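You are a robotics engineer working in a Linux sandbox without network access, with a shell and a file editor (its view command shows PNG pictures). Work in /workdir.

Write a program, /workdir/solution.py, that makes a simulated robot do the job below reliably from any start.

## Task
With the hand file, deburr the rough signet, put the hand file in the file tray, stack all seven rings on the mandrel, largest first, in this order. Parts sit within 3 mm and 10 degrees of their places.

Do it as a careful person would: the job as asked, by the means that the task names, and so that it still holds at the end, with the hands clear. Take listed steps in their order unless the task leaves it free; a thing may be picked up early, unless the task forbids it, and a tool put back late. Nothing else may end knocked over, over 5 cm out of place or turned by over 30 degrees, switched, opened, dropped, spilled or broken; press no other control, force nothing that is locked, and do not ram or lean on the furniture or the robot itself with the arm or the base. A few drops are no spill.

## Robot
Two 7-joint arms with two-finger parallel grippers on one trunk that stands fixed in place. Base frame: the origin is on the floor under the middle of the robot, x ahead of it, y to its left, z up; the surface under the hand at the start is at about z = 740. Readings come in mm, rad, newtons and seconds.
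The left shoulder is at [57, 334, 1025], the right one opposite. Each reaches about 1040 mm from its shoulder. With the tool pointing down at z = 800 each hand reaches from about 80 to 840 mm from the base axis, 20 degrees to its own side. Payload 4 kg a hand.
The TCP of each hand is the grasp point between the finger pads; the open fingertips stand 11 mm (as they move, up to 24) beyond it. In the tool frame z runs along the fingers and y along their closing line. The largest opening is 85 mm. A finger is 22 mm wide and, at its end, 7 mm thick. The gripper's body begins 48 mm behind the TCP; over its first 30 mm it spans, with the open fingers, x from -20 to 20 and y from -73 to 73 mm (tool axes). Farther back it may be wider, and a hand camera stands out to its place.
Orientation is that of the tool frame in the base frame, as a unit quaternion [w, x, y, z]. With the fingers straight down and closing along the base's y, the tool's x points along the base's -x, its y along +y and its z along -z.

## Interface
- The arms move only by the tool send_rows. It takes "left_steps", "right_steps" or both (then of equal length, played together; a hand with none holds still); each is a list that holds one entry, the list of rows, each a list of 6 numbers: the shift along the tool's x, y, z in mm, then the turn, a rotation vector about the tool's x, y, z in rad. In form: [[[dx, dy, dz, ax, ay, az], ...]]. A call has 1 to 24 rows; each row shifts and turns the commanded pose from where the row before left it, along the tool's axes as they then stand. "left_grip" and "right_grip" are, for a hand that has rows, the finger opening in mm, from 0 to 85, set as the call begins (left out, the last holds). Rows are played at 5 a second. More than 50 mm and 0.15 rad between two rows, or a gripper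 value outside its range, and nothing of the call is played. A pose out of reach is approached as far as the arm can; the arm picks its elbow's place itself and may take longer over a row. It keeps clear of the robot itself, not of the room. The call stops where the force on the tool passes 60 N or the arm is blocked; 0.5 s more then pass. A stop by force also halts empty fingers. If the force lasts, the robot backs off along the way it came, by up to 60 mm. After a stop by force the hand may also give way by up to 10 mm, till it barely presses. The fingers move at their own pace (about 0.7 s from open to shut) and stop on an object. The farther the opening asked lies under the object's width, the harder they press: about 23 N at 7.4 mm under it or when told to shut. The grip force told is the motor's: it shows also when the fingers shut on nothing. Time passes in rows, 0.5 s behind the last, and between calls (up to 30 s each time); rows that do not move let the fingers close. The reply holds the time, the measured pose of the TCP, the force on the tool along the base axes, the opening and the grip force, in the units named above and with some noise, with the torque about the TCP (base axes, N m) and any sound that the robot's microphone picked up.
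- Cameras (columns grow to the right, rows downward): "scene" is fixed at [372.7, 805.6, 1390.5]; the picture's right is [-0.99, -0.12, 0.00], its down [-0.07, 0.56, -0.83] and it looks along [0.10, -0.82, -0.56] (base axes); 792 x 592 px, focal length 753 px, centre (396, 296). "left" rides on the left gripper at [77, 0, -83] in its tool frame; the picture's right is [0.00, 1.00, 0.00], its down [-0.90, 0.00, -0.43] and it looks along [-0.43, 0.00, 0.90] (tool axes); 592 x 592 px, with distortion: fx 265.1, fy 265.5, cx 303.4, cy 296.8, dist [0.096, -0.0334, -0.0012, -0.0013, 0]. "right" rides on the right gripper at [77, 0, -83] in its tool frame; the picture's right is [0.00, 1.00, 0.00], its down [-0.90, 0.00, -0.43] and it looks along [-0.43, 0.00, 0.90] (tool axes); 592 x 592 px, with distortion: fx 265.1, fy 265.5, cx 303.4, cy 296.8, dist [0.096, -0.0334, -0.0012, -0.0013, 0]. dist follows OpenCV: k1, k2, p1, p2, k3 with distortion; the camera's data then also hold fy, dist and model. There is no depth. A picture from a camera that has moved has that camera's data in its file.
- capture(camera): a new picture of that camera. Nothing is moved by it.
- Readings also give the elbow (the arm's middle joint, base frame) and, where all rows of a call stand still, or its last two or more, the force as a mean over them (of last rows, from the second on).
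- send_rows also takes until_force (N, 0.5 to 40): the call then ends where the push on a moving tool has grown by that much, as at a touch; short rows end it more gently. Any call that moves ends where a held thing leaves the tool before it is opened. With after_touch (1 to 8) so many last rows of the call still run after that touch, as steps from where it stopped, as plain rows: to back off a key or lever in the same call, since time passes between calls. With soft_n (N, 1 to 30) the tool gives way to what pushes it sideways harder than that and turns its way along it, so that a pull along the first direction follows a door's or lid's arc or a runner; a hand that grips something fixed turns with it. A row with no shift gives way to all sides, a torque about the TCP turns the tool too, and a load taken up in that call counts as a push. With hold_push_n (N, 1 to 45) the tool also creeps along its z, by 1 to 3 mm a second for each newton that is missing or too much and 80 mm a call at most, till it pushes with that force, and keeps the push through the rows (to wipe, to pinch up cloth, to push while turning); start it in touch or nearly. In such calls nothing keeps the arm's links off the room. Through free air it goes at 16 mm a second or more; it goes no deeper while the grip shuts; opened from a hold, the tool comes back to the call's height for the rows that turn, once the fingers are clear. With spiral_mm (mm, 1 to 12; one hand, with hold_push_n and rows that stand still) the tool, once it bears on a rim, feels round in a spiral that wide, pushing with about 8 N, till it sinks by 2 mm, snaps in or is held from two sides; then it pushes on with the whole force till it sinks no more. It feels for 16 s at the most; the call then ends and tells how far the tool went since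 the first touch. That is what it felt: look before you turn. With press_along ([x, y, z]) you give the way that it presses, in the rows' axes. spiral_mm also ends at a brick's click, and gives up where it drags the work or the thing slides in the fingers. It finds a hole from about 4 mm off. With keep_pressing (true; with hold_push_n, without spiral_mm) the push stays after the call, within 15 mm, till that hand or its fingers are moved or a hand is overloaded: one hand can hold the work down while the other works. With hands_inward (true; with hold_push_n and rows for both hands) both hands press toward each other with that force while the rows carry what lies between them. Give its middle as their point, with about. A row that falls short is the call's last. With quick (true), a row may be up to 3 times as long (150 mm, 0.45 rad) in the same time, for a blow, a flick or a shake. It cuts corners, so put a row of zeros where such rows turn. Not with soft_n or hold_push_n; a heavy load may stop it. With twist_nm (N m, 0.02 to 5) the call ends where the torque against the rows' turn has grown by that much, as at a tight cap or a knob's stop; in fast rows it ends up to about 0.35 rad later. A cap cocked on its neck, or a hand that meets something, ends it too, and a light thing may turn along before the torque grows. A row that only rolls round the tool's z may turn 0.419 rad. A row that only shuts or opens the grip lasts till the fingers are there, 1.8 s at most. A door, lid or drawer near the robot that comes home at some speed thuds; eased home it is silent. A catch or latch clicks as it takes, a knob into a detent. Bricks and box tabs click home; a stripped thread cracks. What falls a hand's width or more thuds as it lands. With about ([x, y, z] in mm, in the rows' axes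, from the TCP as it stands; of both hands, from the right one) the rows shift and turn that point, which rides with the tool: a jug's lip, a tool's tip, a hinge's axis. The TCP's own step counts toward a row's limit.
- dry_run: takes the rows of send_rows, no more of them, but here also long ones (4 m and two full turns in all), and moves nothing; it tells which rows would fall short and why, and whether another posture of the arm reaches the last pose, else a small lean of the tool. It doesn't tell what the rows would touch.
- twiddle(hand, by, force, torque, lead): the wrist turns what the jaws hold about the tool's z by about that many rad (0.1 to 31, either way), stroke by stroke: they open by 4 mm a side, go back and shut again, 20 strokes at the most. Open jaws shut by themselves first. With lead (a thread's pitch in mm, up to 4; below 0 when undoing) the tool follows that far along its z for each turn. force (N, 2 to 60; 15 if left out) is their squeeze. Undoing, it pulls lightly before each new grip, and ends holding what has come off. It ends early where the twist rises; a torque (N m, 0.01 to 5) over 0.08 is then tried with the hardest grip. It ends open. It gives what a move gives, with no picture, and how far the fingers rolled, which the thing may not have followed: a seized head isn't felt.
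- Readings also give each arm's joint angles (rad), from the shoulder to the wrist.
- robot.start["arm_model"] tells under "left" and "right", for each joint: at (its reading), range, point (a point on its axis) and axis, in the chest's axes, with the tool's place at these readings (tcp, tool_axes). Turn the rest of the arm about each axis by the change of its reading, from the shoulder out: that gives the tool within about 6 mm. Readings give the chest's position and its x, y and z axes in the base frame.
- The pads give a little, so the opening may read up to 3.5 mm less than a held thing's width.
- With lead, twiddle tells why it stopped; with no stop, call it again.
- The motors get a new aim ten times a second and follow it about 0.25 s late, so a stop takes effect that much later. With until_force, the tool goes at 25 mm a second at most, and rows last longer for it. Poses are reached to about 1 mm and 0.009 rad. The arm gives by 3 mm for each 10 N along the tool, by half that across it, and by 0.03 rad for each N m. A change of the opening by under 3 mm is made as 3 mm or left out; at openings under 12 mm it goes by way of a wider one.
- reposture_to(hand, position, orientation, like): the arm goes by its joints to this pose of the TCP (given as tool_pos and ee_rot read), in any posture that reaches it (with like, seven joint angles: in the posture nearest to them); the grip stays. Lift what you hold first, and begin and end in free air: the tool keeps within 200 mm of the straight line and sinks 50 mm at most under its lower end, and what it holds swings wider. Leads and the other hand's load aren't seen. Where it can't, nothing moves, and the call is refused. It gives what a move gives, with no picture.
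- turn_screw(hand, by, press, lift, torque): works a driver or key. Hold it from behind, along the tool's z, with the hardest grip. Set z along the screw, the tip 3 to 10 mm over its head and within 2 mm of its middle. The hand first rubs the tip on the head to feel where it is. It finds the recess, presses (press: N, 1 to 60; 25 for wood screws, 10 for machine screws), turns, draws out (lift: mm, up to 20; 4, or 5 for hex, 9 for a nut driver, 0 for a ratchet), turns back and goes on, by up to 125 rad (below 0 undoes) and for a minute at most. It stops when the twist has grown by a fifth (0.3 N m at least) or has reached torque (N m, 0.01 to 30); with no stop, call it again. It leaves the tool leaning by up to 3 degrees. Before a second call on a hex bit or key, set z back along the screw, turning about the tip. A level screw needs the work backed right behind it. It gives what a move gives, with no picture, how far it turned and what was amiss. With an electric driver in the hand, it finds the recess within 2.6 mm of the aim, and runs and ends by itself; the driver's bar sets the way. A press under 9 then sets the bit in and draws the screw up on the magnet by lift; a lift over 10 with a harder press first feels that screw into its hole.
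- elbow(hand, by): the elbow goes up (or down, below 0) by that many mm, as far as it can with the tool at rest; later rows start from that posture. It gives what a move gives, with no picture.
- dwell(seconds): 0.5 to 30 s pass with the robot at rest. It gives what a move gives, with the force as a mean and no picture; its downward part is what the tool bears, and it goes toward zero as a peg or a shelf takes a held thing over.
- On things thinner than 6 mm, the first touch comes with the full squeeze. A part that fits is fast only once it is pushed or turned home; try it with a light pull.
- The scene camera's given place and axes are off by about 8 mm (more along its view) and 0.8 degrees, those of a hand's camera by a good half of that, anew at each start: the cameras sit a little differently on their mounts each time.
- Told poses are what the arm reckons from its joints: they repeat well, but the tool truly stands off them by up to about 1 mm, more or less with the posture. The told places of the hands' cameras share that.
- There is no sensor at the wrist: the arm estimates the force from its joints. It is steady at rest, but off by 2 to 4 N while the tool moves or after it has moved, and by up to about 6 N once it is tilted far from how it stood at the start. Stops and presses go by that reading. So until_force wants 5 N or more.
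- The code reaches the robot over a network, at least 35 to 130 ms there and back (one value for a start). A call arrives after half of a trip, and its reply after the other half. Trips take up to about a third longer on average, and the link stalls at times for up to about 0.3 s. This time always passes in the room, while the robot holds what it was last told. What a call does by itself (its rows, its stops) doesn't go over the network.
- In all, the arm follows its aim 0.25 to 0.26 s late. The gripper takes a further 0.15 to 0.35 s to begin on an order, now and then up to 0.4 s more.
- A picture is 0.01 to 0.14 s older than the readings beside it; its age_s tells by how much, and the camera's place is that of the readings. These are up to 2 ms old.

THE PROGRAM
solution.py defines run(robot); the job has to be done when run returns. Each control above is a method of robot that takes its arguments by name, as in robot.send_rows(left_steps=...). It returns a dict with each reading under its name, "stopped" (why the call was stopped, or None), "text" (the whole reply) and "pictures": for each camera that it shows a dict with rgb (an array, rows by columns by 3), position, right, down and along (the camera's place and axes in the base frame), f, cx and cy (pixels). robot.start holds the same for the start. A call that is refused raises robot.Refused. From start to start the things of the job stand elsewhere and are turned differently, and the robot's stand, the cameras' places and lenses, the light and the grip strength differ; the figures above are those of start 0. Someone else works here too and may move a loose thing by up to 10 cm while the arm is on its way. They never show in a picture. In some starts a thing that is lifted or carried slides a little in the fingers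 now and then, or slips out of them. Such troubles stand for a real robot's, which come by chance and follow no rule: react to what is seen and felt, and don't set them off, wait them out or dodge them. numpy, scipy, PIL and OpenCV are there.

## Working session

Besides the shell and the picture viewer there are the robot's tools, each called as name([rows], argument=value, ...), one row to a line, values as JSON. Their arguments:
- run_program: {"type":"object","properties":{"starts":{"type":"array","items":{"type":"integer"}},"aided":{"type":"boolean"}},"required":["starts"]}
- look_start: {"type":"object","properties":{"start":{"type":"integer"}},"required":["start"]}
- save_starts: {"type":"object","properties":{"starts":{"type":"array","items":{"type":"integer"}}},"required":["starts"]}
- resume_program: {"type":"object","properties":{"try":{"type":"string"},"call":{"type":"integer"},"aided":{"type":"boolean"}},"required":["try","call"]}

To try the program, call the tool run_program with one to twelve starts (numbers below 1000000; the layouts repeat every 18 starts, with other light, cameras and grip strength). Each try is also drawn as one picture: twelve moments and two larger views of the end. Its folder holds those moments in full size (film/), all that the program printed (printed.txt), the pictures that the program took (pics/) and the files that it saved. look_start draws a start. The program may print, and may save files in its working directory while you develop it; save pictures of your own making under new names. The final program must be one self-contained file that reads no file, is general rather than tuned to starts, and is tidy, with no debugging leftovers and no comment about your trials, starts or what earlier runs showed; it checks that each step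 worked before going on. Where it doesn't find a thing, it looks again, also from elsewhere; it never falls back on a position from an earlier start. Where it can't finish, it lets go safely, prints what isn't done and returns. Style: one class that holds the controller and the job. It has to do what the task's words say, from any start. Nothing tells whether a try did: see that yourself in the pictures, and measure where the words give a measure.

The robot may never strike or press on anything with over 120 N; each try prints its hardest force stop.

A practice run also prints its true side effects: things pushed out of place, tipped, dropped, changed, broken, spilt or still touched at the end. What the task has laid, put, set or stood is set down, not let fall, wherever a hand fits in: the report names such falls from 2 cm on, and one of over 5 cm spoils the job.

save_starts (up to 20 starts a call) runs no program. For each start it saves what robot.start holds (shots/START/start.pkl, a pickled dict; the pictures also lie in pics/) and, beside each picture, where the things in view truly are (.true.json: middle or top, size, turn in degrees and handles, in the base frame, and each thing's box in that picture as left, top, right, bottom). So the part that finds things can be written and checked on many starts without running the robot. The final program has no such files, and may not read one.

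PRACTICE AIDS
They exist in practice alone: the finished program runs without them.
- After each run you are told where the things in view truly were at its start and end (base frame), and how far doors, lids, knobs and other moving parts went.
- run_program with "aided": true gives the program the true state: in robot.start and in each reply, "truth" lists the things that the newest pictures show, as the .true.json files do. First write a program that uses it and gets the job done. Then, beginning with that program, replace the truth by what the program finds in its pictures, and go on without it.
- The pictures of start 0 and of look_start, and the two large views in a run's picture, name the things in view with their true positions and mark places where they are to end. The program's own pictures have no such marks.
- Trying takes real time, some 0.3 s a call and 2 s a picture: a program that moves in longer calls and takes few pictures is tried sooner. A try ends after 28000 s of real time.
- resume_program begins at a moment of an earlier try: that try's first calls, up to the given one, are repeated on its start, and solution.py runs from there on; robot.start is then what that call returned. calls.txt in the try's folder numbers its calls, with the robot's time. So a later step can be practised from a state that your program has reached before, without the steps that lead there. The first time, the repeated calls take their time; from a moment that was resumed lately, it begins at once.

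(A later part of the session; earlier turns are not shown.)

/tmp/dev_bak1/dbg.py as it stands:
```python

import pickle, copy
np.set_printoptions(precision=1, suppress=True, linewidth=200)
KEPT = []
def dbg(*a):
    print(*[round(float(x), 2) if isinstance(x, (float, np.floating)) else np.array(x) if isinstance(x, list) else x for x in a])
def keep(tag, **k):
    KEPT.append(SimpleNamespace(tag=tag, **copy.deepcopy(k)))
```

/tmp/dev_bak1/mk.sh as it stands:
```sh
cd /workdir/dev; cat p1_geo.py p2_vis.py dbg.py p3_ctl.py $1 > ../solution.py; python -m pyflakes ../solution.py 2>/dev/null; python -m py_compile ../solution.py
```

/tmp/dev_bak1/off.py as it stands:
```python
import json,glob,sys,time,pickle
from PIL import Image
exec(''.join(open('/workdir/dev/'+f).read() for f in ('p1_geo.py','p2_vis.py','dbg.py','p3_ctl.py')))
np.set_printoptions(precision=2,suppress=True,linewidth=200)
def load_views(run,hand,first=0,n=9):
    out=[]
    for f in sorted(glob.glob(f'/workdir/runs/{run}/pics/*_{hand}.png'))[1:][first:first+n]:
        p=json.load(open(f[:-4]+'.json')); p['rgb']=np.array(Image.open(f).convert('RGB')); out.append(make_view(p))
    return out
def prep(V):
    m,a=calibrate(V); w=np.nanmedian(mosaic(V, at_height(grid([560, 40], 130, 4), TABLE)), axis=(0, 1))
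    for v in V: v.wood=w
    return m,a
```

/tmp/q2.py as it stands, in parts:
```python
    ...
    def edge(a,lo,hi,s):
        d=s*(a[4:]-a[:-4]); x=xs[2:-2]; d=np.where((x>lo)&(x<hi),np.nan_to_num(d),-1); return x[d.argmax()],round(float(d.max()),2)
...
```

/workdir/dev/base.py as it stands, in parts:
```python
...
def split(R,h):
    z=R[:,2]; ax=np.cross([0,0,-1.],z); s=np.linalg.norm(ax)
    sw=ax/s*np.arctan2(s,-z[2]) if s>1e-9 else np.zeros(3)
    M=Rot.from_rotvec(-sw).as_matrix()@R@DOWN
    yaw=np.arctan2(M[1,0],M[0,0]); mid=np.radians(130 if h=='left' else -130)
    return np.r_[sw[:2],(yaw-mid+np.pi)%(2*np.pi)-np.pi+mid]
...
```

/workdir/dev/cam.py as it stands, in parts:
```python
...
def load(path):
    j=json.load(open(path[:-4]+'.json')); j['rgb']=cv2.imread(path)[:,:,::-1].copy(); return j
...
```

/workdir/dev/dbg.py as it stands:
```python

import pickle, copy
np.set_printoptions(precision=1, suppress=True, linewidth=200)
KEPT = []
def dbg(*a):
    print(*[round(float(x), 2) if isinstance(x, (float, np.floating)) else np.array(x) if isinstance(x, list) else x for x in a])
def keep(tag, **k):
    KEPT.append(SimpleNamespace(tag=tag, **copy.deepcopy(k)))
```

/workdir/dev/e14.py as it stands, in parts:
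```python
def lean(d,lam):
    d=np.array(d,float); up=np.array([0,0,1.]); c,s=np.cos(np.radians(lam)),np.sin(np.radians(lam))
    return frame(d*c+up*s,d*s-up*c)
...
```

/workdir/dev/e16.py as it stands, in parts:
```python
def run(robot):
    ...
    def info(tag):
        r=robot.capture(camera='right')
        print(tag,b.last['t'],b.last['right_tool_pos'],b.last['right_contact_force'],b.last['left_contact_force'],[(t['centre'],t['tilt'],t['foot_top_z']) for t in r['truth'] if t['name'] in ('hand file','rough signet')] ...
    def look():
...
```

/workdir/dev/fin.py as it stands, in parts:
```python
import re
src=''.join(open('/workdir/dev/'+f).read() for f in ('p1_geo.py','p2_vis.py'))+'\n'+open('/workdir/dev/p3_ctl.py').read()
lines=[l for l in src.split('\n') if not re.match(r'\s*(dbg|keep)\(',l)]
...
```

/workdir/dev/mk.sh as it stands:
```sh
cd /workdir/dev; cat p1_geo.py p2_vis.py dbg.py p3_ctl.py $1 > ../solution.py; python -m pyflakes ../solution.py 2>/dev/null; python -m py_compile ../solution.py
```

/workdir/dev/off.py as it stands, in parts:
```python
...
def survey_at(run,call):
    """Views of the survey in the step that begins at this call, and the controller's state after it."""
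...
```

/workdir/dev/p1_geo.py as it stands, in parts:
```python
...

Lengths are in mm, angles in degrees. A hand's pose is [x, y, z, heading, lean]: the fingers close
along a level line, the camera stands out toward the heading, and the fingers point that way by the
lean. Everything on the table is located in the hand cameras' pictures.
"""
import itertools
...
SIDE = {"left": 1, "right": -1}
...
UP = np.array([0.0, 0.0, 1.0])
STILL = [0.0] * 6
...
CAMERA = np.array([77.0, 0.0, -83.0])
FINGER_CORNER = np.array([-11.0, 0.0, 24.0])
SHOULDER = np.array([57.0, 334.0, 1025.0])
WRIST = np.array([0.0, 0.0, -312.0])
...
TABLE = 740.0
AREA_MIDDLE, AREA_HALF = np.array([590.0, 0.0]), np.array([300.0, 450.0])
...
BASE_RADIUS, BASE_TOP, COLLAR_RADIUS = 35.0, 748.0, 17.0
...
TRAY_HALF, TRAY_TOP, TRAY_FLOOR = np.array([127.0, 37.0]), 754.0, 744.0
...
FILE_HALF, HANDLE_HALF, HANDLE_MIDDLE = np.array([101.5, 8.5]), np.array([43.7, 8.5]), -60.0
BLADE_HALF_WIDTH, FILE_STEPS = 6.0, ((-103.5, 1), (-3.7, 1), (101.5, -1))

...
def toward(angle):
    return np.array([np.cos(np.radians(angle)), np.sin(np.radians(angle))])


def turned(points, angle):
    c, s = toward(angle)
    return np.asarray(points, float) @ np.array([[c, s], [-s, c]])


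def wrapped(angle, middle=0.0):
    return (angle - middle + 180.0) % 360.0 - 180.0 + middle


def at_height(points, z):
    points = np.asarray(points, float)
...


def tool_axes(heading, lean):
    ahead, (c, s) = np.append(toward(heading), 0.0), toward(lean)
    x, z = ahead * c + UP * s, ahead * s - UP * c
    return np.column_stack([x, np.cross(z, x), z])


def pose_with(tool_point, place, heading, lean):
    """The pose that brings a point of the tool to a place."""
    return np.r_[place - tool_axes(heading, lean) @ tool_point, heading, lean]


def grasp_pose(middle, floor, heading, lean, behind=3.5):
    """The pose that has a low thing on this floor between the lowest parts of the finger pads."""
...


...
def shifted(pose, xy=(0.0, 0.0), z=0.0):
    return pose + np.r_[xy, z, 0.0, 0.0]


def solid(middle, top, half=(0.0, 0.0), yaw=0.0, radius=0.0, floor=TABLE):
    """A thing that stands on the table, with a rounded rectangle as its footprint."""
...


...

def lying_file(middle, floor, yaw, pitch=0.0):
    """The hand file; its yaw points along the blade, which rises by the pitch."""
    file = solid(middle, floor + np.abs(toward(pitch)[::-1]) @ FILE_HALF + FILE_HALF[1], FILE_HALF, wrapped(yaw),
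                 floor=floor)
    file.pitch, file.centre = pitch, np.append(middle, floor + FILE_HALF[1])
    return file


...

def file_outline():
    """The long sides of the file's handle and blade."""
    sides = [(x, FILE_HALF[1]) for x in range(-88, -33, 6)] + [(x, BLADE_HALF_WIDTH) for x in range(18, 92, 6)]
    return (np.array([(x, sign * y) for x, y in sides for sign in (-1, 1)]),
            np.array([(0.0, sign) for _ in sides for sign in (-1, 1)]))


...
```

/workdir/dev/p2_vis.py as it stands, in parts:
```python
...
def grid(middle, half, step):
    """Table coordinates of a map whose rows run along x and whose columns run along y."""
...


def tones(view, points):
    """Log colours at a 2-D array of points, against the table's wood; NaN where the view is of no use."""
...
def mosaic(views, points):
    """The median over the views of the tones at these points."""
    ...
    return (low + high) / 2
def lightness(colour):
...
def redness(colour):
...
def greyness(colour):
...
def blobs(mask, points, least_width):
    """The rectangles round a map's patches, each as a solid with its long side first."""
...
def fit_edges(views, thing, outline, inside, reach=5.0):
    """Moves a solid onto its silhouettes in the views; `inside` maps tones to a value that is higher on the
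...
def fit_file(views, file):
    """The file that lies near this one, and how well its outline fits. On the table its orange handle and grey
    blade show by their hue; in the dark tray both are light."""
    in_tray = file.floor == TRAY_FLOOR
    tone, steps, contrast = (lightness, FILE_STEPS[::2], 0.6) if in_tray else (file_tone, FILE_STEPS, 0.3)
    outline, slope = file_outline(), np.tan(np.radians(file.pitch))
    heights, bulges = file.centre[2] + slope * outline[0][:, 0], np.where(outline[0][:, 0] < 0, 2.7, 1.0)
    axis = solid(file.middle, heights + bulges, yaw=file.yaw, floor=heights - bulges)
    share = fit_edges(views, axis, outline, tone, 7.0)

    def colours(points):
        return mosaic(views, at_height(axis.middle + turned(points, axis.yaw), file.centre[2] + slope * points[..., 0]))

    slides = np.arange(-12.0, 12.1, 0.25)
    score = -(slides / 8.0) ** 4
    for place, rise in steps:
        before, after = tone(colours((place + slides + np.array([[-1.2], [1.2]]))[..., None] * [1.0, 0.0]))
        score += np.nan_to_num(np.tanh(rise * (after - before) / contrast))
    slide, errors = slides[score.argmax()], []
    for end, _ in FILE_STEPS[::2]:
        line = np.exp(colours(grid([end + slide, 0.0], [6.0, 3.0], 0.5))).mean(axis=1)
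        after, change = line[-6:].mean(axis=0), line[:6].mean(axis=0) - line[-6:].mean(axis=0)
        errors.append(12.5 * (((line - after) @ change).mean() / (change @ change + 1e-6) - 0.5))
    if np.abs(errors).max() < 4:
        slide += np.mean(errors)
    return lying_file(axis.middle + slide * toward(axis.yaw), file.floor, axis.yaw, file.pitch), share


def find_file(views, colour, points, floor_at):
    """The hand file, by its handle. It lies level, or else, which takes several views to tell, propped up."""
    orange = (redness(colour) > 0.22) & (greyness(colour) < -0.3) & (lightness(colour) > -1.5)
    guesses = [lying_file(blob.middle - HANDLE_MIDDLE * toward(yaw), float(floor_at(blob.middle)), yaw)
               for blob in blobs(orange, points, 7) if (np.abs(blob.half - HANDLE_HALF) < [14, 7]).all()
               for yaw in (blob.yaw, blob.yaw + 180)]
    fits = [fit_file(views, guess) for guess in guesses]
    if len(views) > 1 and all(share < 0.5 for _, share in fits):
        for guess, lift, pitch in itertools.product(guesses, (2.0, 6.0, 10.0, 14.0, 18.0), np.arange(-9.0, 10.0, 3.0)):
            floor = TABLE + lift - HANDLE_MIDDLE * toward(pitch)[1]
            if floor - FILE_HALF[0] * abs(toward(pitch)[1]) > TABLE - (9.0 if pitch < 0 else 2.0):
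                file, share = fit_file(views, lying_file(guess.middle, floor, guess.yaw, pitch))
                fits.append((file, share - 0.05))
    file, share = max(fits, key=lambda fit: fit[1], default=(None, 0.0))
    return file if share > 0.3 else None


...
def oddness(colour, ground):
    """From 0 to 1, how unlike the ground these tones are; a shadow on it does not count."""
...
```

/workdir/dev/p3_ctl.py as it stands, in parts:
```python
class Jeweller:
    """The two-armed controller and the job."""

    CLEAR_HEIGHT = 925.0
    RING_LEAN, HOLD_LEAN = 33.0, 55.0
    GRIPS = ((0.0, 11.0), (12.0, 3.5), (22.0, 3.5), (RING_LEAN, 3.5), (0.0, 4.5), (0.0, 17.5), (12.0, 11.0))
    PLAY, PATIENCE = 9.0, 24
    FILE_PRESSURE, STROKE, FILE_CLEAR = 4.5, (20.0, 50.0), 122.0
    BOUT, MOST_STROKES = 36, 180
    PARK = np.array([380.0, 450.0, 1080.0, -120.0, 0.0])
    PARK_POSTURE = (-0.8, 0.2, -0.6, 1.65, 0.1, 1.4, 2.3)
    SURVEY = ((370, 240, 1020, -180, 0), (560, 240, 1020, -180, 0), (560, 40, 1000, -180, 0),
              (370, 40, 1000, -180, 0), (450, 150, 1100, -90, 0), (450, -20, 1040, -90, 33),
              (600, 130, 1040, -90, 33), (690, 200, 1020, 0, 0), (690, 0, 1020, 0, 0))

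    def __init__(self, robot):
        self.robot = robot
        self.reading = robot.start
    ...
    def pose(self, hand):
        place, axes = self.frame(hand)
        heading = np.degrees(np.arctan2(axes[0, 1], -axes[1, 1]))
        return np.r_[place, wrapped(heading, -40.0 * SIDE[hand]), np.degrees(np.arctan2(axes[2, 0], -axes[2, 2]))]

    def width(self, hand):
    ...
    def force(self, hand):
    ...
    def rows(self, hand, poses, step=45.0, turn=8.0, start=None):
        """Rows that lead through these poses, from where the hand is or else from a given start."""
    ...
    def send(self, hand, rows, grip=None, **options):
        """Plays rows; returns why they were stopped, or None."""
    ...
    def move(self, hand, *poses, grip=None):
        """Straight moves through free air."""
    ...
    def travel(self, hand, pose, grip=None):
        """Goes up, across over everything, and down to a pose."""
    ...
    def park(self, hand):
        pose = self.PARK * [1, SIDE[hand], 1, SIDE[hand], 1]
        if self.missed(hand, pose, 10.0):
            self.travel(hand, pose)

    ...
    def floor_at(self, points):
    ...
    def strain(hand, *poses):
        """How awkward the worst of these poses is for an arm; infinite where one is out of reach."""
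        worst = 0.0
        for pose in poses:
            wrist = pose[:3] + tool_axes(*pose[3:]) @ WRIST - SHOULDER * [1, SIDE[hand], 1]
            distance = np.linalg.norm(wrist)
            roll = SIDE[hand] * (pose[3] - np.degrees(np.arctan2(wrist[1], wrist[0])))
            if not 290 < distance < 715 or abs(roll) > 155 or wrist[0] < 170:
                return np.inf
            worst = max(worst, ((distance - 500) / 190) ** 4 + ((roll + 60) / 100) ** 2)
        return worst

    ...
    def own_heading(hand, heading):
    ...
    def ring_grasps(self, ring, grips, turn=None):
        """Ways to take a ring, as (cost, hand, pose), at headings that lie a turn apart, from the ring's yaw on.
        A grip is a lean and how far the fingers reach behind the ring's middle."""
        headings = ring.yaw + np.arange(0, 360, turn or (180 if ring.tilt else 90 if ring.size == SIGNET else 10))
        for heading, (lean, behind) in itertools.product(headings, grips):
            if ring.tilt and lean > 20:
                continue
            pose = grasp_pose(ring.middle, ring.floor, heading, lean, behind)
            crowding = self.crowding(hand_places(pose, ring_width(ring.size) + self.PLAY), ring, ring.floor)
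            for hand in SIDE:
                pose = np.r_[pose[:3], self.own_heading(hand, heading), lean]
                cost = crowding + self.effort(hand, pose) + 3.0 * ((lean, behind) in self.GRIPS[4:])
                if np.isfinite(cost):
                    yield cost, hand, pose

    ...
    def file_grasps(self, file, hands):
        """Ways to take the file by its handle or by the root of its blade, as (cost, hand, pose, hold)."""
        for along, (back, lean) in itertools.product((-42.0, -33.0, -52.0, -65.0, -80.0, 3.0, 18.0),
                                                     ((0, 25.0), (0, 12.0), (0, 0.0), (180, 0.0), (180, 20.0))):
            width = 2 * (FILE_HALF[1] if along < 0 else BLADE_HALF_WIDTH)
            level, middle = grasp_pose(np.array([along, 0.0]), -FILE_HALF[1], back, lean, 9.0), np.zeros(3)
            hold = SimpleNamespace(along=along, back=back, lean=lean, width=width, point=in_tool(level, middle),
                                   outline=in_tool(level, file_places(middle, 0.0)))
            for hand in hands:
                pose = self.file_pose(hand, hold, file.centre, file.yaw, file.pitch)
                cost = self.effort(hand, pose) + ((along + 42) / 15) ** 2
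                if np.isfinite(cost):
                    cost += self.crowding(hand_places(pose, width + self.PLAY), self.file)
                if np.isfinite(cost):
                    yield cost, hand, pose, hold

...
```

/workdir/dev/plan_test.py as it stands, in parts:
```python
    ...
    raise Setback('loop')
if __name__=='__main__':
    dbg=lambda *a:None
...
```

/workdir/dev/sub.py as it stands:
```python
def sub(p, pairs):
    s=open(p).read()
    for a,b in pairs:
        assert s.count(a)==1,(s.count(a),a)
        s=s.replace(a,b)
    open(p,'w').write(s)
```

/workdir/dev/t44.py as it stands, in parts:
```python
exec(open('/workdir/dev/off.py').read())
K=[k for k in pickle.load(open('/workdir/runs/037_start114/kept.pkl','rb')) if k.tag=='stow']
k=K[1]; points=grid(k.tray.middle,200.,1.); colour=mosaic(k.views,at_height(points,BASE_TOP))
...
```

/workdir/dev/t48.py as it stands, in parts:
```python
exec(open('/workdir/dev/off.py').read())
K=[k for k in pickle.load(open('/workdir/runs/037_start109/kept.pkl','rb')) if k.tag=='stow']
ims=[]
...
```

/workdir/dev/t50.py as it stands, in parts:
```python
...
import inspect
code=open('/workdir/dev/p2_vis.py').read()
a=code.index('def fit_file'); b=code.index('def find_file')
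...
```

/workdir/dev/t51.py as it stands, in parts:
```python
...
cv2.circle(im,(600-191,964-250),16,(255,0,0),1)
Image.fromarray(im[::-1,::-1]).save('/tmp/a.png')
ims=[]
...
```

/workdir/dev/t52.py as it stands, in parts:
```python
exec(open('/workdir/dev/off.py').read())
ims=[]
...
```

```bash
cd /workdir && cat > dev/t53.py <<'EOF'
exec(open('/workdir/dev/off.py').read())
def unlike_outside(colour):
    return oddness(colour, colour[:, -1:])
def soft(colour, ground):
    change = colour - ground
    hue = np.hypot(greyness(change) + redness(change), redness(change))
    return np.tanh(np.maximum(hue / 0.6, lightness(change) / 1.2))
def soft_outside(colour): return soft(colour, colour[:, -2:].mean(axis=1,keepdims=True))
def shares(views, file):
    out=[]
    for tone in (lightness if file.floor==TRAY_FLOOR else file_tone, unlike_outside, soft_outside):
        outline = file_outline()
        heights, bulges = file.centre[2] + 0*outline[0][:, 0], np.where(outline[0][:, 0] < 0, 2.7, 1.0)
        axis = solid(file.middle, heights + bulges, yaw=file.yaw, floor=heights - bulges)
        s=fit_edges(views, axis, outline, tone, 7.0)
        out.append((s,turned(axis.middle-file.middle,-file.yaw)[1],axis.yaw-file.yaw))
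    return np.array(out)
def report(name,V,points,floor_at):
    colour=mosaic(V,at_height(points,BASE_TOP))
    orange = (redness(colour) > 0.22) & (greyness(colour) < -0.3) & (lightness(colour) > -1.5)
    for b in blobs(orange, points, 7):
        if (np.abs(b.half - HANDLE_HALF) < [14, 7]).all():
            R=sorted([shares(V,lying_file(b.middle - HANDLE_MIDDLE * toward(y), float(floor_at(b.middle)), y)) for y in (b.yaw,b.yaw+180)],key=lambda r:-r[2,0])
            print(name,float(floor_at(b.middle)),b.middle.round(),'best',R[0][:,0],'other',R[1][:,0],'aside',R[0][1:,1]-R[0][0,1],'yaw',R[0][1:,2]-R[0][0,2])
if __name__=='__main__':
    points=grid(AREA_MIDDLE,AREA_HALF,1.0)
    for name,c in [('038_start200',360),('038_start200',432),('038_start200',658),('037_start107',142),('035_start5',386),('037_start114',340)]+[(r.split('/')[-1],0) for r in sorted(glob.glob('/workdir/runs/03[78]*_start*'))]:
        j,V=survey_at(name,c); report(f'{name}:{c}',V,points,j.floor_at)
    for run in sorted(glob.glob('/workdir/runs/03[78]*_start*')):
        for k in [k for k in pickle.load(open(run+'/kept.pkl','rb')) if k.tag=='stow'][:1]:
            report(run[14:]+' tray',k.views,grid(k.tray.middle,200.,1.),lambda p:TRAY_FLOOR)
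    j,V=survey_at('038_start200',360)
    c=mosaic(V,at_height(grid([560,-300],[120,160],0.3),748)); Image.fromarray(np.clip(np.exp(np.nan_to_num(c,nan=-3))*[200,170,110],0,255).astype(np.uint8)[::-1,::-1]).save('/tmp/a.png')
EOF
python dev/t53.py
```

```text
038_start200:360 740.0 [ 553. -309.] best [0.4  0.34 0.52] other [0.16 0.36 0.26] aside [2.41 0.73] yaw [1.89 0.52]
038_start200:432 740.0 [ 553. -308.] best [0.43 0.35 0.57] other [0.17 0.32 0.28] aside [2.51 0.78] yaw [1.9  0.51]
038_start200:658 740.0 [ 604. -306.] best [0.69 0.47 0.77] other [0.17 0.22 0.3 ] aside [0.1  0.34] yaw [-0.18  0.18]
037_start107:142 740.0 [ 515. -272.] best [0.29 0.45 0.45] other [0.21 0.38 0.36] aside [-2.26 -2.91] yaw [-2.25 -2.24]
035_start5:386 744.0 [377. -52.] best [0.71 0.54 0.77] other [0.23 0.34 0.4 ] aside [ 0.17 -0.21] yaw [-0.05  0.18]
037_start114:340 744.0 [361. -46.] best [0.66 0.53 0.8 ] other [0.29 0.26 0.51] aside [-0.51 -0.36] yaw [0.52 0.46]
037_start100:0 740.0 [ 597. -156.] best [0.58 0.52 0.66] other [0.23 0.33 0.48] aside [-0.02  0.14] yaw [ 0.13 -0.03]
037_start103:0 740.0 [ 703. -172.] best [0.7  0.67 0.85] other [0.32 0.38 0.66] aside [0.11 0.04] yaw [-0.16 -0.07]
037_start104:0 740.0 [ 506. -193.] best [0.67 0.65 0.84] other [0.32 0.45 0.51] aside [ 0.07 -0.01] yaw [-0.01 -0.06]
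037_start107:0 740.0 [589. -93.] best [0.7 0.6 0.8] other [0.26 0.33 0.4 ] aside [-0.1   0.04] yaw [0.13 0.  ]
037_start108:0 740.0 [674. -77.] best [0.69 0.62 0.81] other [0.27 0.34 0.53] aside [-0.02 -0.01] yaw [-0.05 -0.11]
037_start109:0 740.0 [ 511. -160.] best [0.64 0.57 0.74] other [0.26 0.37 0.41] aside [0.08 0.12] yaw [0.09 0.11]
037_start111:0 740.0 [ 713. -192.] best [0.54 0.51 0.58] other [0.21 0.36 0.45] aside [0.62 0.09] yaw [-0.37 -0.01]
037_start114:0 740.0 [ 629. -166.] best [0.67 0.61 0.82] other [0.32 0.45 0.52] aside [0.11 0.15] yaw [0.14 0.15]
038_start200:0 740.0 [ 594. -158.] best [0.52 0.57 0.6 ] other [0.21 0.27 0.38] aside [ 0.4  -0.04] yaw [-0.32 -0.01]
038_start202:0 740.0 [ 424. -169.] best [0.77 0.73 0.84] other [0.29 0.39 0.5 ] aside [-0.    0.05] yaw [ 0.06 -0.04]
038_start203:0 740.0 [ 517. -215.] best [0.71 0.55 0.86] other [0.27 0.43 0.6 ] aside [-0.01  0.03] yaw [0.03 0.01]
038_start205:0 740.0 [626. -84.] best [0.72 0.66 0.78] other [0.33 0.38 0.48] aside [0.33 0.12] yaw [-0.36 -0.15]
038_start206:0 740.0 [ 686. -259.] best [0.58 0.48 0.82] other [0.17 0.28 0.39] aside [-0.2  -0.09] yaw [0.06 0.01]
038_start207:0 740.0 [688. -92.] best [0.75 0.74 0.85] other [0.41 0.46 0.65] aside [-0.17 -0.01] yaw [0.12 0.07]
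038_start209:0 740.0 [ 685. -234.] best [0.54 0.36 0.75] other [0.27 0.37 0.53] aside [0.17 0.3 ] yaw [0.08 0.14]
038_start210:0 740.0 [ 579. -164.] best [0.57 0.54 0.74] other [0.28 0.35 0.54] aside [0.05 0.01] yaw [-0.03 -0.05]
038_start213:0 740.0 [628. -61.] best [0.62 0.54 0.77] other [0.23 0.39 0.48] aside [ 0.12 -0.01] yaw [-0.16 -0.  ]
038_start214:0 740.0 [657. -58.] best [0.56 0.54 0.67] other [0.28 0.37 0.47] aside [ 0.2  -0.04] yaw [-0.13  0.16]
037_start100 tray 744.0 [ 430. -132.] best [1.   0.57 0.78] other [0.43 0.37 0.48] aside [0.05 0.25] yaw [-0.06 -0.2 ]
037_start103 tray 744.0 [430. -49.] best [0.83 0.67 1.  ] other [0.43 0.33 0.46] aside [0.14 0.17] yaw [-0.11 -0.11]
037_start104 tray 744.0 [ 380. -178.] best [0.93 0.   1.  ] other [0.48 0.34 0.52] aside [-0.12 -0.11] yaw [0.15 0.13]
037_start107 tray 744.0 [ 428. -170.] best [1.   0.65 0.78] other [0.43 0.26 0.48] aside [-0.14 -0.13] yaw [0.23 0.22]
037_start108 tray 744.0 [379. 101.] best [0.93 0.76 0.96] other [0.43 0.26 0.43] aside [-0.06  0.09] yaw [-0.03 -0.22]
037_start109 tray 744.0 [ 381. -140.] best [1.   0.65 0.96] other [0.5  0.33 0.52] aside [-0.16  0.1 ] yaw [ 0.04 -0.21]
037_start111 tray 744.0 [ 510. -130.] best [1.   0.57 0.78] other [0.48 0.3  0.5 ] aside [0.25 0.28] yaw [-0.19 -0.22]
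037_start114 tray 744.0 [362. -47.] best [1.   0.52 1.  ] other [0.48 0.26 0.52] aside [-0.09 -0.08] yaw [0.15 0.13]
038_start200 tray 744.0 [ 381. -191.] best [1.   0.57 0.78] other [0.48 0.   0.5 ] aside [0.32 0.4 ] yaw [-0.31 -0.39]
038_start202 tray 744.0 [379. -34.] best [0.96 0.7  1.  ] other [0.48 0.43 0.5 ] aside [0.03 0.08] yaw [ 0.02 -0.03]
038_start203 tray 744.0 [380. -46.] best [1.   0.65 0.85] other [0.43 0.54 0.43] aside [-0.14  0.18] yaw [ 0.16 -0.21]
038_start205 tray 744.0 [381.  51.] best [0.8  0.72 0.98] other [0.43 0.3  0.43] aside [-0.28 -0.12] yaw [0.37 0.22]
038_start206 tray 744.0 [432. -98.] best [1.   0.72 0.98] other [0.48 0.33 0.57] aside [0.22 0.08] yaw [-0.15 -0.02]
038_start207 tray 744.0 [479. 107.] best [0.78 0.72 1.  ] other [0.43 0.   0.43] aside [0.38 0.31] yaw [-0.35 -0.29]
038_start210 tray 744.0 [406. -84.] best [1.   0.57 0.87] other [0.43 0.39 0.43] aside [-0.07 -0.14] yaw [0.1  0.17]
038_start213 tray 744.0 [430.  30.] best [1.   0.59 1.  ] other [0.46 0.3  0.52] aside [-0.01  0.  ] yaw [0.04 0.05]
038_start214 tray 744.0 [ 408. -162.] best [1.   0.57 1.  ] other [0.48 0.27 0.52] aside [0.08 0.04] yaw [-0.05 -0.03]
```

View /tmp/a.png

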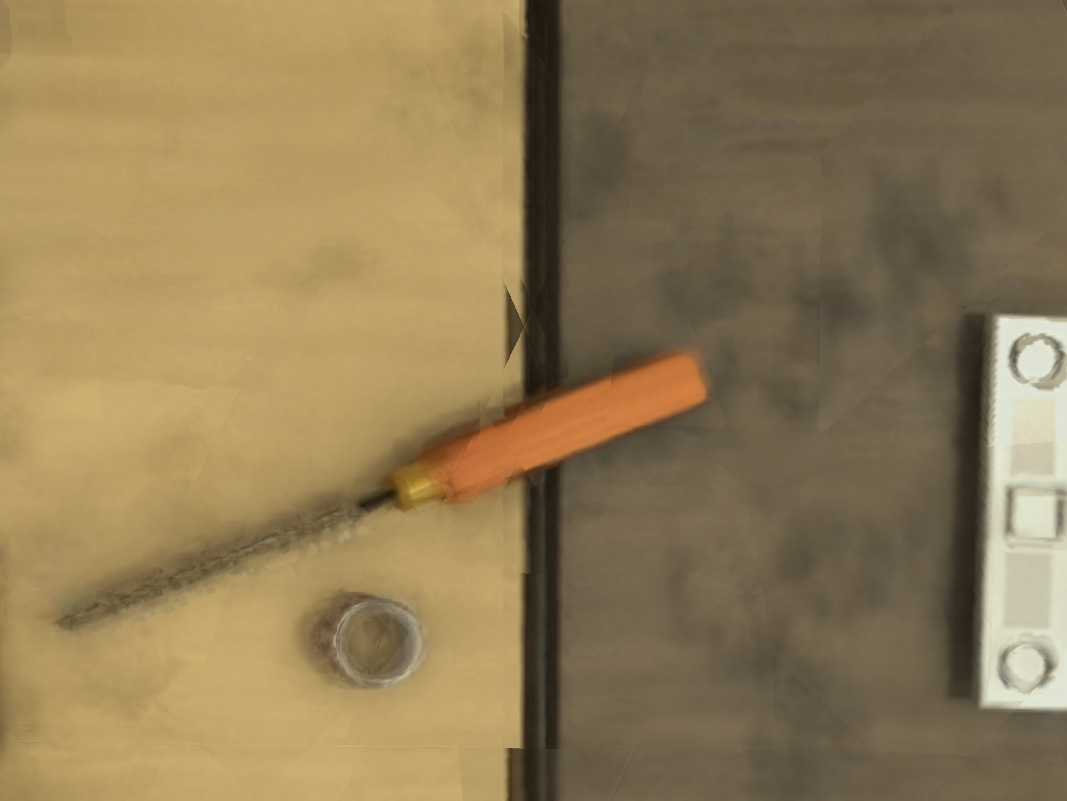

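```bash
cd /workdir && grep -h "^ file " runs/03[578]*/printed.txt | awk '{print $2}' | sort | uniq -c; grep -h "END|hand file" runs/03[78]*/printed.txt | cut -d'|' -f4 | sort | uniq -c
cat > dev/x3.py <<'EOF'


def run(robot):
    j = Jeweller(robot); hand = 'right'
    def truth():
        t = [t for t in robot.capture(camera=hand)['truth'] if t['name'] == 'hand file'][0]
        return t
    t = [t for t in robot.start['truth'] if t['name'] == 'hand file'][0]
    j.park('left')
    for k, (kind, way, par) in enumerate([('pencil', 1, 5), ('pencil', -1, 5), ('pencil', 1, 9), ('pencil', -1, 9), ('lift', 1, 12), ('lift', -1, 12), ('lift', 1, 18), ('lift', -1, 18)]):
        yaw = t['yaw']; c = np.array(t['centre'][:2]); side = way * toward(yaw + 90)
        if kind == 'pencil':
            heading = min((j.own_heading(hand, yaw + s) for s in (90, -90)), key=lambda h: abs(h - 50))
            spot = c - 55 * toward(yaw) - 7 * side
            pose = grasp_pose(spot, TABLE + 17, heading, 0.0, 11.0)
            j.travel(hand, shifted(pose, z=8), grip=25)
            j.send(hand, [STILL] * 8, hold_push_n=par)
            z = j.pose(hand)[2] - pose[2]
            here = j.pose(hand)
            j.send(hand, j.rows(hand, [shifted(here, 28 * side)], 2.0), hold_push_n=par)
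            print('   z', z, j.pose(hand)[2] - pose[2], j.force(hand))
        else:
            heading = min((j.own_heading(hand, yaw + s) for s in (90, -90)), key=lambda h: abs(h - 50))
            spot = c - 30 * toward(yaw) - 23 * side
            pose = grasp_pose(spot, TABLE, heading, 0.0, 11.0)
            j.travel(hand, pose, grip=25)
            j.send(hand, j.rows(hand, [shifted(pose, 4 * side), shifted(pose, (4 + par) * side, 14)], 1.5))
        j.move(hand, shifted(j.pose(hand), z=40))
        j.move(hand, shifted(j.pose(hand), z=80))
        n = truth()
        print(kind, way, par, 'tilt', t['tilt'], '->', n['tilt'], 'moved', turned(np.array(n['centre'][:2]) - c, -yaw), n['centre'][2], 'yaw', n['yaw'] - yaw, n['size'])
        t = n
EOF
sh dev/mk.sh x3.py
```

```text
      4 0.43
      1 0.46
      2 0.77
      1 0.87
      1 0.88
      1 0.89
      4 0.91
      6 0.93
      6 0.95
      6 0.96
     14 0.98
     27 1.0
     18 0
```

run_program(starts=[1], aided=true)

```text
start 1: the program ran to its end; ended at 91 s after 63 calls; force stops 0; side effects: none; picture: runs/039_start1/film.png
truly, at the start (base frame, mm): hand file middle [537.0, -212.0, 748.0], turned -63.0 degrees; rough signet middle [463.0, 95.0, 745.0], turned -141.0 degrees; file tray top [380.0, -60.0, 744.0], turned -90.0 degrees; filigree ring middle [651.0, -26.0, 745.0], turned -111.0 degrees; filigree ring middle [531.0, 103.0, 745.0], turned -110.0 degrees; filigree ring middle [602.0, 99.0, 745.0], turned 173.0 degrees; plain band middle [487.0, 141.0, 745.0], turned -92.0 degrees; filigree ring middle [560.0, 21.0, 745.0], turned -94.0 degrees; filigree ring middle [648.0, -150.0, 745.0], turned 43.0 degrees; brooch case middle [470.0, 265.0, 754.0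], turned -84.0 degrees; file tray middle [380.0, -60.0, 747.0], turned -90.0 degrees; tin middle [570.0, 265.0, 752.0], turned -90.0 degrees; teal box lid flap middle [510.0, 339.0, 741.0], turned to 0.0 degrees (shut 90.0, open 0.0); casket lid middle [525.0, -425.0, 756.0], turned -2.0 degrees
truly, at the end (base frame, mm): hand file middle [544.0, -208.0, 748.0], turned -62.0 degrees; rough signet middle [463.0, 95.0, 745.0], turned -141.0 degrees; file tray top [380.0, -60.0, 744.0], turned -90.0 degrees; filigree ring middle [651.0, -26.0, 745.0], turned -111.0 degrees; filigree ring middle [531.0, 103.0, 745.0], turned -110.0 degrees; filigree ring middle [602.0, 99.0, 745.0], turned 173.0 degrees; plain band middle [487.0, 141.0, 745.0], turned -92.0 degrees; filigree ring middle [560.0, 21.0, 745.0], turned -94.0 degrees; filigree ring middle [648.0, -150.0, 745.0], turned 43.0 degrees; file tray middle [380.0, -60.0, 747.0], turned -90.0 degrees; casket lid middle [525.0, -425.0, 756.0], turned -2.0 degrees; teal box right lid wing middle [391.0, 437.0, 741.0], turned to 0.0 degrees (shut 90.0, open 0.0); teal box right back ear middle [379.0, 549.0, 741.0], turned to 0.0 degrees (shut 90.0, open 0.0); leaflet middle [796.0, 76.0, 873.0], turned -94.0 degrees; teal box lid middle [510.0, 440.0, 741.0], turned to 0.0 degrees (shut 90.0, open 0.0); teal box back wall middle [510.0, 546.0, 741.0], turned to -0.0 degrees (shut 90.0, open 0.0)
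truly, parts that move: teal box lid flap turns from 90 (shut) to 0 (open) degrees: 0 at the start, 0 to 0 on the way, 0 at the end; teal box right lid wing turns from 90 (shut) to 0 (open) degrees: 0 at the start, 0 to 0 on the way, 0 at the end; teal box right back ear turns from 90 (shut) to 0 (open) degrees: 0 at the start, 0 to 0 on the way, 0 at the end; teal box lid turns from 90 (shut) to 0 (open) degrees: 0 at the start, 0 to 0 on the way, 0 at the end; teal box back wall turns from 90 (shut) to 0 (open) degrees: -0 at the start, -0 to -0 on the way, -0 at the end; teal box right side turns from 90 (shut) to 0 (open) degrees: 0 at the start, 0 to 0 on the way, 0 at the end
   z -2.199999999999932 -2.2999999999999545 [-1.5 -0.6  6. ]
pencil 1 5 tilt 0 -> 0 moved [-0.7 27.3] 748.0 yaw 0.0 [203.0, 17.0, 17.0]
   z -2.199999999999932 -2.2999999999999545 [1.2 2.2 5.8]
pencil -1 5 tilt 0 -> 0 moved [  0.3 -25.9] 748.0 yaw 0.0 [203.0, 17.0, 17.0]
   z -2.3999999999999773 -2.3999999999999773 [-0.6 -0.6  9.1]
pencil 1 9 tilt 0 -> 0 moved [-0.2 28.2] 748.0 yaw 0.0 [203.0, 17.0, 17.0]
   z -2.2999999999999545 -2.199999999999932 [3.6 1.9 8.4]
pencil -1 9 tilt 0 -> 0 moved [ -0.6 -23.3] 748.0 yaw 0.0 [203.0, 17.0, 17.0]
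lift 1 12 tilt 0 -> 0 moved [ 1.  10.7] 748.0 yaw 0.0 [203.0, 17.0, 17.0]
lift -1 12 tilt 0 -> 0 moved [-0.1 -8.9] 748.0 yaw 1.0 [203.0, 17.0, 17.0]
lift 1 18 tilt 0 -> 0 moved [ 0.4 15.6] 748.0 yaw 0.0 [203.0, 17.0, 17.0]
lift -1 18 tilt 0 -> 0 moved [ -0.4 -15.6] 748.0 yaw 0.0 [203.0, 17.0, 17.0]
```

```bash
cd /workdir && grep -l "^ file 0.46" runs/03[578]*/printed.txt; python - <<'EOF'
exec(open('dev/sub.py').read())
sub('dev/p1_geo.py',[
('''A hand's pose is [x, y, z, heading, lean]: the fingers close
along a level line, the camera stands out toward the heading, and the fingers point that way by the
lean. Everything on the table is located in the hand cameras' pictures.
''','''A hand's pose is [x, y, z, heading, lean, roll]: the camera
stands out toward the heading, the fingers point that way by the lean, and they close along a line
that is tilted from the level by the roll. Everything on the table is located in the hand cameras'
pictures.
'''),
('''FINGER_CORNER = np.array([-11.0, 0.0, 24.0])
''','''FINGER_CORNER, FINGER_TIP = np.array([-11.0, 0.0, 24.0]), np.array([0.0, 0.0, 22.0])
'''),
('''BLADE_HALF_WIDTH, FILE_STEPS = 6.0, ''','''BLADE_HALF, FILE_STEPS = (6.0, 1.0), '''),
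('''def tool_axes(heading, lean):
    ahead, (c, s) = np.append(toward(heading), 0.0), toward(lean)
    x, z = ahead * c + UP * s, ahead * s - UP * c
    return np.column_stack([x, np.cross(z, x), z])


def pose_with(tool_point, place, heading, lean):
    """The pose that brings a point of the tool to a place."""
    return np.r_[place - tool_axes(heading, lean) @ tool_point, heading, lean]
''','''def tool_axes(heading, lean, roll=0.0):
    return Rotation.from_euler("ZXY", [heading, roll + 180.0, lean], degrees=True).as_matrix()


def pose_with(tool_point, place, heading, lean, roll=0.0):
    """The pose that brings a point of the tool to a place."""
    return np.r_[place - tool_axes(heading, lean, roll) @ tool_point, heading, lean, roll]
'''),
("return pose + np.r_[xy, z, 0.0, 0.0]","return pose + np.r_[xy, z, 0.0, 0.0, 0.0]"),
('''def lying_file(middle, floor, yaw, pitch=0.0):
    """The hand file; its yaw points along the blade, which rises by the pitch."""''','''def lying_file(middle, floor, yaw, pitch=0.0, on_edge=False):
    """The hand file; its yaw points along the blade, which rises by the pitch and lies flat or stands on edge."""'''),
("    file.pitch, file.centre = pitch, np.append(middle, floor + FILE_HALF[1])\n","    file.pitch, file.on_edge, file.centre = pitch, on_edge, np.append(middle, floor + FILE_HALF[1])\n"),
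('''def file_outline():
    """The long sides of the file's handle and blade."""
    sides = [(x, FILE_HALF[1]) for x in range(-88, -33, 6)] + [(x, BLADE_HALF_WIDTH) for x in range(18, 92, 6)]
''','''def file_outline(blade_half):
    """The long sides of the file's handle and blade."""
    sides = [(x, FILE_HALF[1]) for x in range(-88, -33, 6)] + [(x, blade_half) for x in range(18, 92, 6)]
''')])
sub('dev/p2_vis.py',[
('''    outline, slope = file_outline(), np.tan(np.radians(file.pitch))
    heights, bulges = file.centre[2] + slope * outline[0][:, 0], np.where(outline[0][:, 0] < 0, 2.7, 1.0)
''','''    across, upright = BLADE_HALF[::-1] if file.on_edge else BLADE_HALF
    outline, slope = file_outline(across), np.tan(np.radians(file.pitch))
    heights, bulges = file.centre[2] + slope * outline[0][:, 0], np.where(outline[0][:, 0] < 0, 2.7, upright)
'''),
("file.floor, axis.yaw, file.pitch), share","file.floor, axis.yaw, file.pitch, file.on_edge), share"),
('''    guesses = [lying_file(blob.middle - HANDLE_MIDDLE * toward(yaw), float(floor_at(blob.middle)), yaw)
               for blob in blobs(orange, points, 7) if (np.abs(blob.half - HANDLE_HALF) < [14, 7]).all()
               for yaw in (blob.yaw, blob.yaw + 180)]
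''','''    guesses = [lying_file(blob.middle - HANDLE_MIDDLE * toward(yaw), float(floor_at(blob.middle)), yaw, 0.0, on_edge)
               for blob in blobs(orange, points, 7) if (np.abs(blob.half - HANDLE_HALF) < [14, 7]).all()
               for yaw in (blob.yaw, blob.yaw + 180) for on_edge in (False, True)]
'''),
("lying_file(guess.middle, floor, guess.yaw, pitch))","lying_file(guess.middle, floor, guess.yaw, pitch, guess.on_edge))"),
])
sub('dev/p3_ctl.py',[
("    PARK = np.array([380.0, 450.0, 1080.0, -120.0, 0.0])","    PARK = np.array([380.0, 450.0, 1080.0, -120.0, 0.0, 0.0])"),
("[1, SIDE[hand], 1, SIDE[hand], 1]","[1, SIDE[hand], 1, SIDE[hand], 1, 1]"),
('''        heading = np.degrees(np.arctan2(axes[0, 1], -axes[1, 1]))
        return np.r_[place, wrapped(heading, -40.0 * SIDE[hand]), np.degrees(np.arctan2(axes[2, 0], -axes[2, 2]))]
''','''        heading, roll, lean = Rotation.from_matrix(axes @ tool_axes(0.0, 0.0)).as_euler("ZXY", degrees=True)
        return np.r_[place, self.own_heading(hand, heading), -lean, roll]
'''),
("pose = np.r_[pose[:3], self.own_heading(hand, heading), lean]","pose = np.r_[pose[:3], self.own_heading(hand, heading), pose[4:]]"),
('''            roll = SIDE[hand] * (pose[3] - np.degrees(np.arctan2(wrist[1], wrist[0])))
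            if not 290 < distance < 715 or abs(roll) > 155 or wrist[0] < 170:
                return np.inf
            worst = max(worst, ((distance - 500) / 190) ** 4 + ((roll + 60) / 100) ** 2)
''','''            twist = SIDE[hand] * (pose[3] - np.degrees(np.arctan2(wrist[1], wrist[0])))
            if not 290 < distance < 715 or abs(twist) > 155 or wrist[0] < 170:
                return np.inf
            worst = max(worst, ((distance - 500) / 190) ** 4 + ((twist + 60) / 100) ** 2)
'''),
("            width = 2 * (FILE_HALF[1] if along < 0 else BLADE_HALF_WIDTH)","            width = 2 * (FILE_HALF[1] if along < 0 else BLADE_HALF[file.on_edge])"),
])
EOF
cat > dev/t54.py <<'EOF'
exec(open('/workdir/dev/off.py').read())
def old_axes(heading, lean):
    ahead, (c, s) = np.append(toward(heading), 0.0), toward(lean)
    x, z = ahead * c + UP * s, ahead * s - UP * c
    return np.column_stack([x, np.cross(z, x), z])
print(np.abs(old_axes(37,21)-tool_axes(37,21)).max(), np.abs(old_axes(-137,-35)-tool_axes(-137,-35)).max())
j=Jeweller(SimpleNamespace(start={}))
for p in ((37,21,0),(-137,-35,40),(100,55,-55)):
    x,y,z,w=Rotation.from_matrix(tool_axes(*p)).as_quat(); j.reading={'right_ee_rot':[w,x,y,z],'right_tool_pos':[1,2,3]}; print(p,j.pose('right'),tool_axes(*p)[:,0])
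t=time.time(); [tool_axes(3.,4.) for _ in range(1000)]; print(time.time()-t); t=time.time(); [old_axes(3.,4.) for _ in range(1000)]; print(time.time()-t)
def report(name,V,points,floor_at):
    colour=mosaic(V,at_height(points,BASE_TOP))
    orange = (redness(colour) > 0.22) & (greyness(colour) < -0.3) & (lightness(colour) > -1.5)
    for b in blobs(orange, points, 7):
        if (np.abs(b.half - HANDLE_HALF) < [14, 7]).all():
            print(name,float(floor_at(b.middle)),b.middle.round(),*[f'{wrapped(y):.0f}{"e" if e else "f"}:{fit_file(V,lying_file(b.middle - HANDLE_MIDDLE * toward(y), float(floor_at(b.middle)), y,0.,e))[1]:.2f}' for y in (b.yaw,b.yaw+180) for e in (False,True)])
points=grid(AREA_MIDDLE,AREA_HALF,1.0)
for name,c in [('038_start200',360),('038_start200',432),('038_start200',511),('038_start200',658),('037_start107',142),('035_start5',386),('037_start114',340)]+[(r.split('/')[-1],0) for r in sorted(glob.glob('/workdir/runs/03[8]*_start*'))]:
    j,V=survey_at(name,c); report(f'{name}:{c}',V,points,j.floor_at)
for run in sorted(glob.glob('/workdir/runs/03[8]*_start*')):
    for k in [k for k in pickle.load(open(run+'/kept.pkl','rb')) if k.tag=='stow'][:1]:
        report(run[14:]+' tray',k.views,grid(k.tray.middle,200.,1.),lambda p:TRAY_FLOOR)
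EOF
python dev/t54.py
```

```text
runs/035_start7/printed.txt
1.249000902703301e-16 2.220446049250313e-16
(37, 21, 0) [ 1.  2.  3. 37. 21. -0.] [0.75 0.56 0.36]
(-137, -35, 40) [   1.    2.    3. -137.  -35.   40.] [-0.35 -0.83 -0.44]
(100, 55, -55) [  1.   2.   3. 100.  55. -55.] [-0.76  0.45  0.47]
0.010065793991088867
0.02691507339477539
038_start200:360 740.0 [ 553. -309.] 113f:0.16 113e:0.49 -67f:0.40 -67e:0.40
038_start200:432 740.0 [ 553. -308.] 113f:0.17 113e:0.50 -67f:0.43 -67e:0.44
038_start200:511 740.0 [ 553. -309.] 113f:0.25 113e:0.54 -67f:0.46 -67e:0.47
038_start200:658 740.0 [ 604. -306.] 92f:0.17 92e:0.17 -88f:0.69 -88e:0.33
037_start107:142 740.0 [ 515. -272.] 85f:0.29 85e:0.20 -95f:0.21 -95e:0.21
035_start5:386 744.0 [377. -52.] 89f:0.23 89e:0.24 -91f:0.71 -91e:0.35
037_start114:340 744.0 [361. -46.] 55f:0.66 55e:0.33 -125f:0.29 -125e:0.32
038_start200:0 740.0 [ 594. -158.] 16f:0.21 16e:0.20 -164f:0.52 -164e:0.29
038_start202:0 740.0 [ 424. -169.] 175f:0.29 175e:0.28 -5f:0.77 -5e:0.33
038_start203:0 740.0 [ 517. -215.] 94f:0.27 94e:0.24 -86f:0.71 -86e:0.36
038_start205:0 740.0 [626. -84.] -180f:0.72 -180e:0.31 0f:0.33 0e:0.32
038_start206:0 740.0 [ 686. -259.] 41f:0.17 41e:0.16 -139f:0.58 -139e:0.27
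038_start207:0 740.0 [688. -92.] 149f:0.75 149e:0.31 -31f:0.41 -31e:0.40
038_start209:0 740.0 [ 685. -234.] 117f:0.27 117e:0.27 -63f:0.54 -63e:0.45
038_start210:0 740.0 [ 579. -164.] 164f:0.28 164e:0.26 -16f:0.57 -16e:0.35
038_start213:0 740.0 [628. -61.] 44f:0.62 44e:0.36 -136f:0.23 -136e:0.24
038_start214:0 740.0 [657. -58.] 88f:0.56 88e:0.37 -92f:0.28 -92e:0.27
038_start200 tray 744.0 [ 381. -191.] 90f:1.00 90e:0.52 -90f:0.48 -90e:0.48
038_start202 tray 744.0 [379. -34.] 94f:0.96 94e:0.50 -86f:0.48 -86e:0.48
038_start203 tray 744.0 [380. -46.] 90f:0.43 90e:0.43 -90f:1.00 -90e:0.52
038_start205 tray 744.0 [381.  51.] 90f:0.43 90e:0.43 -90f:0.80 -90e:0.52
038_start206 tray 744.0 [432. -98.] 90f:0.48 90e:0.52 -90f:1.00 -90e:0.46
038_start207 tray 744.0 [479. 107.] 90f:0.43 90e:0.43 -90f:0.78 -90e:0.48
038_start210 tray 744.0 [406. -84.] 108f:1.00 108e:0.54 -72f:0.43 -72e:0.44
038_start213 tray 744.0 [430.  30.] 90f:1.00 90e:0.48 -90f:0.46 -90e:0.48
038_start214 tray 744.0 [ 408. -162.] 103f:1.00 103e:0.52 -77f:0.48 -77e:0.50
```

```bash
cd /workdir && grep -n -B6 -A8 "^ file 0.46" runs/035_start7/printed.txt | cut -c1-170; cat > dev/t55.py <<'EOF'
exec(open('/workdir/dev/off.py').read())
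j,V=survey_at('038_start200',360)
mid=np.array([553.,-309])+60*toward(112)
ims=[]
g=grid([0,0],[115,22],0.33); P=at_height(mid+turned(g,112),748.5)
for v in V:
    c=tones(v,P)
    if np.isfinite(c[...,0]).mean()>0.4: ims.append(np.clip(np.exp(np.nan_to_num(c,nan=-3))*[200,170,110],0,255).astype(np.uint8).transpose(1,0,2))
K=[k for k in pickle.load(open('/workdir/runs/035_start7/kept.pkl','rb')) if k.tag=='file']
for k in K:
    c=tones(k.view,at_height(k.file.middle+turned(g,k.file.yaw),k.file.centre[2])); ims.append(np.clip(np.exp(np.nan_to_num(c,nan=-3))*[200,170,110],0,255).astype(np.uint8).transpose(1,0,2))
if len(ims)%2: ims.append(ims[0]*0)
print(len(K),len(ims)); h=len(ims)//2
Image.fromarray(np.hstack([np.vstack(ims[:h]),np.vstack(ims[h:])])).save('/tmp/a.png')
EOF
python dev/t55.py
```

```text
17--- call 67 t 101.7
18-rings 0:0.98@467,125 1:0.95@494,234 2:0.94@483,-10 3:0.98@643,116 4:0.98@540,-27 5:0.98@424,184 6:0.96@595,163
19-map [-101.    1.] [757.6   0. ] [379.1  -9.8  90. ] [ 667.1 -101.7  -15.8] [[468. 318.]
20- [573. 318.]]
21--- call 116 t 163.6
22-filing [623.5 -89.4 767.6 -15.8  12. ] -42.0 0 12.0
23: file 0.46 [-2.6 -1. ] -0.36 [ 0.9  0.9  0.8  1.4 -0.6  0.9 -0.3]
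24- grip 16.8 -0.2 23.8 [-1.2 -0.   0.7 -0.2 -0.1]
25-Setback: the right hand was stopped: stopped in row 13 (right hand): the held thing left the tool; the commanded pose is now the measured one.
26--- call 124 t 181.5
27-rings 0:0.98@467,125 1:0.94@494,234 2:0.94@483,-10 3:0.98@643,116 4:0.98@540,-27 5:0.97@424,184 6:0.97@595,163
28-map [-101.    1.] [757.7   0. ] [379.   -9.7  90. ] [ 498.1 -224.9 -141.1] [[468. 318.]
29- [573. 318.]]
30--- call 172 t 240.5
31-filing [ 532.4 -197.2  765.8   38.9    0. ] -42.0 180 0.0
9 18
```

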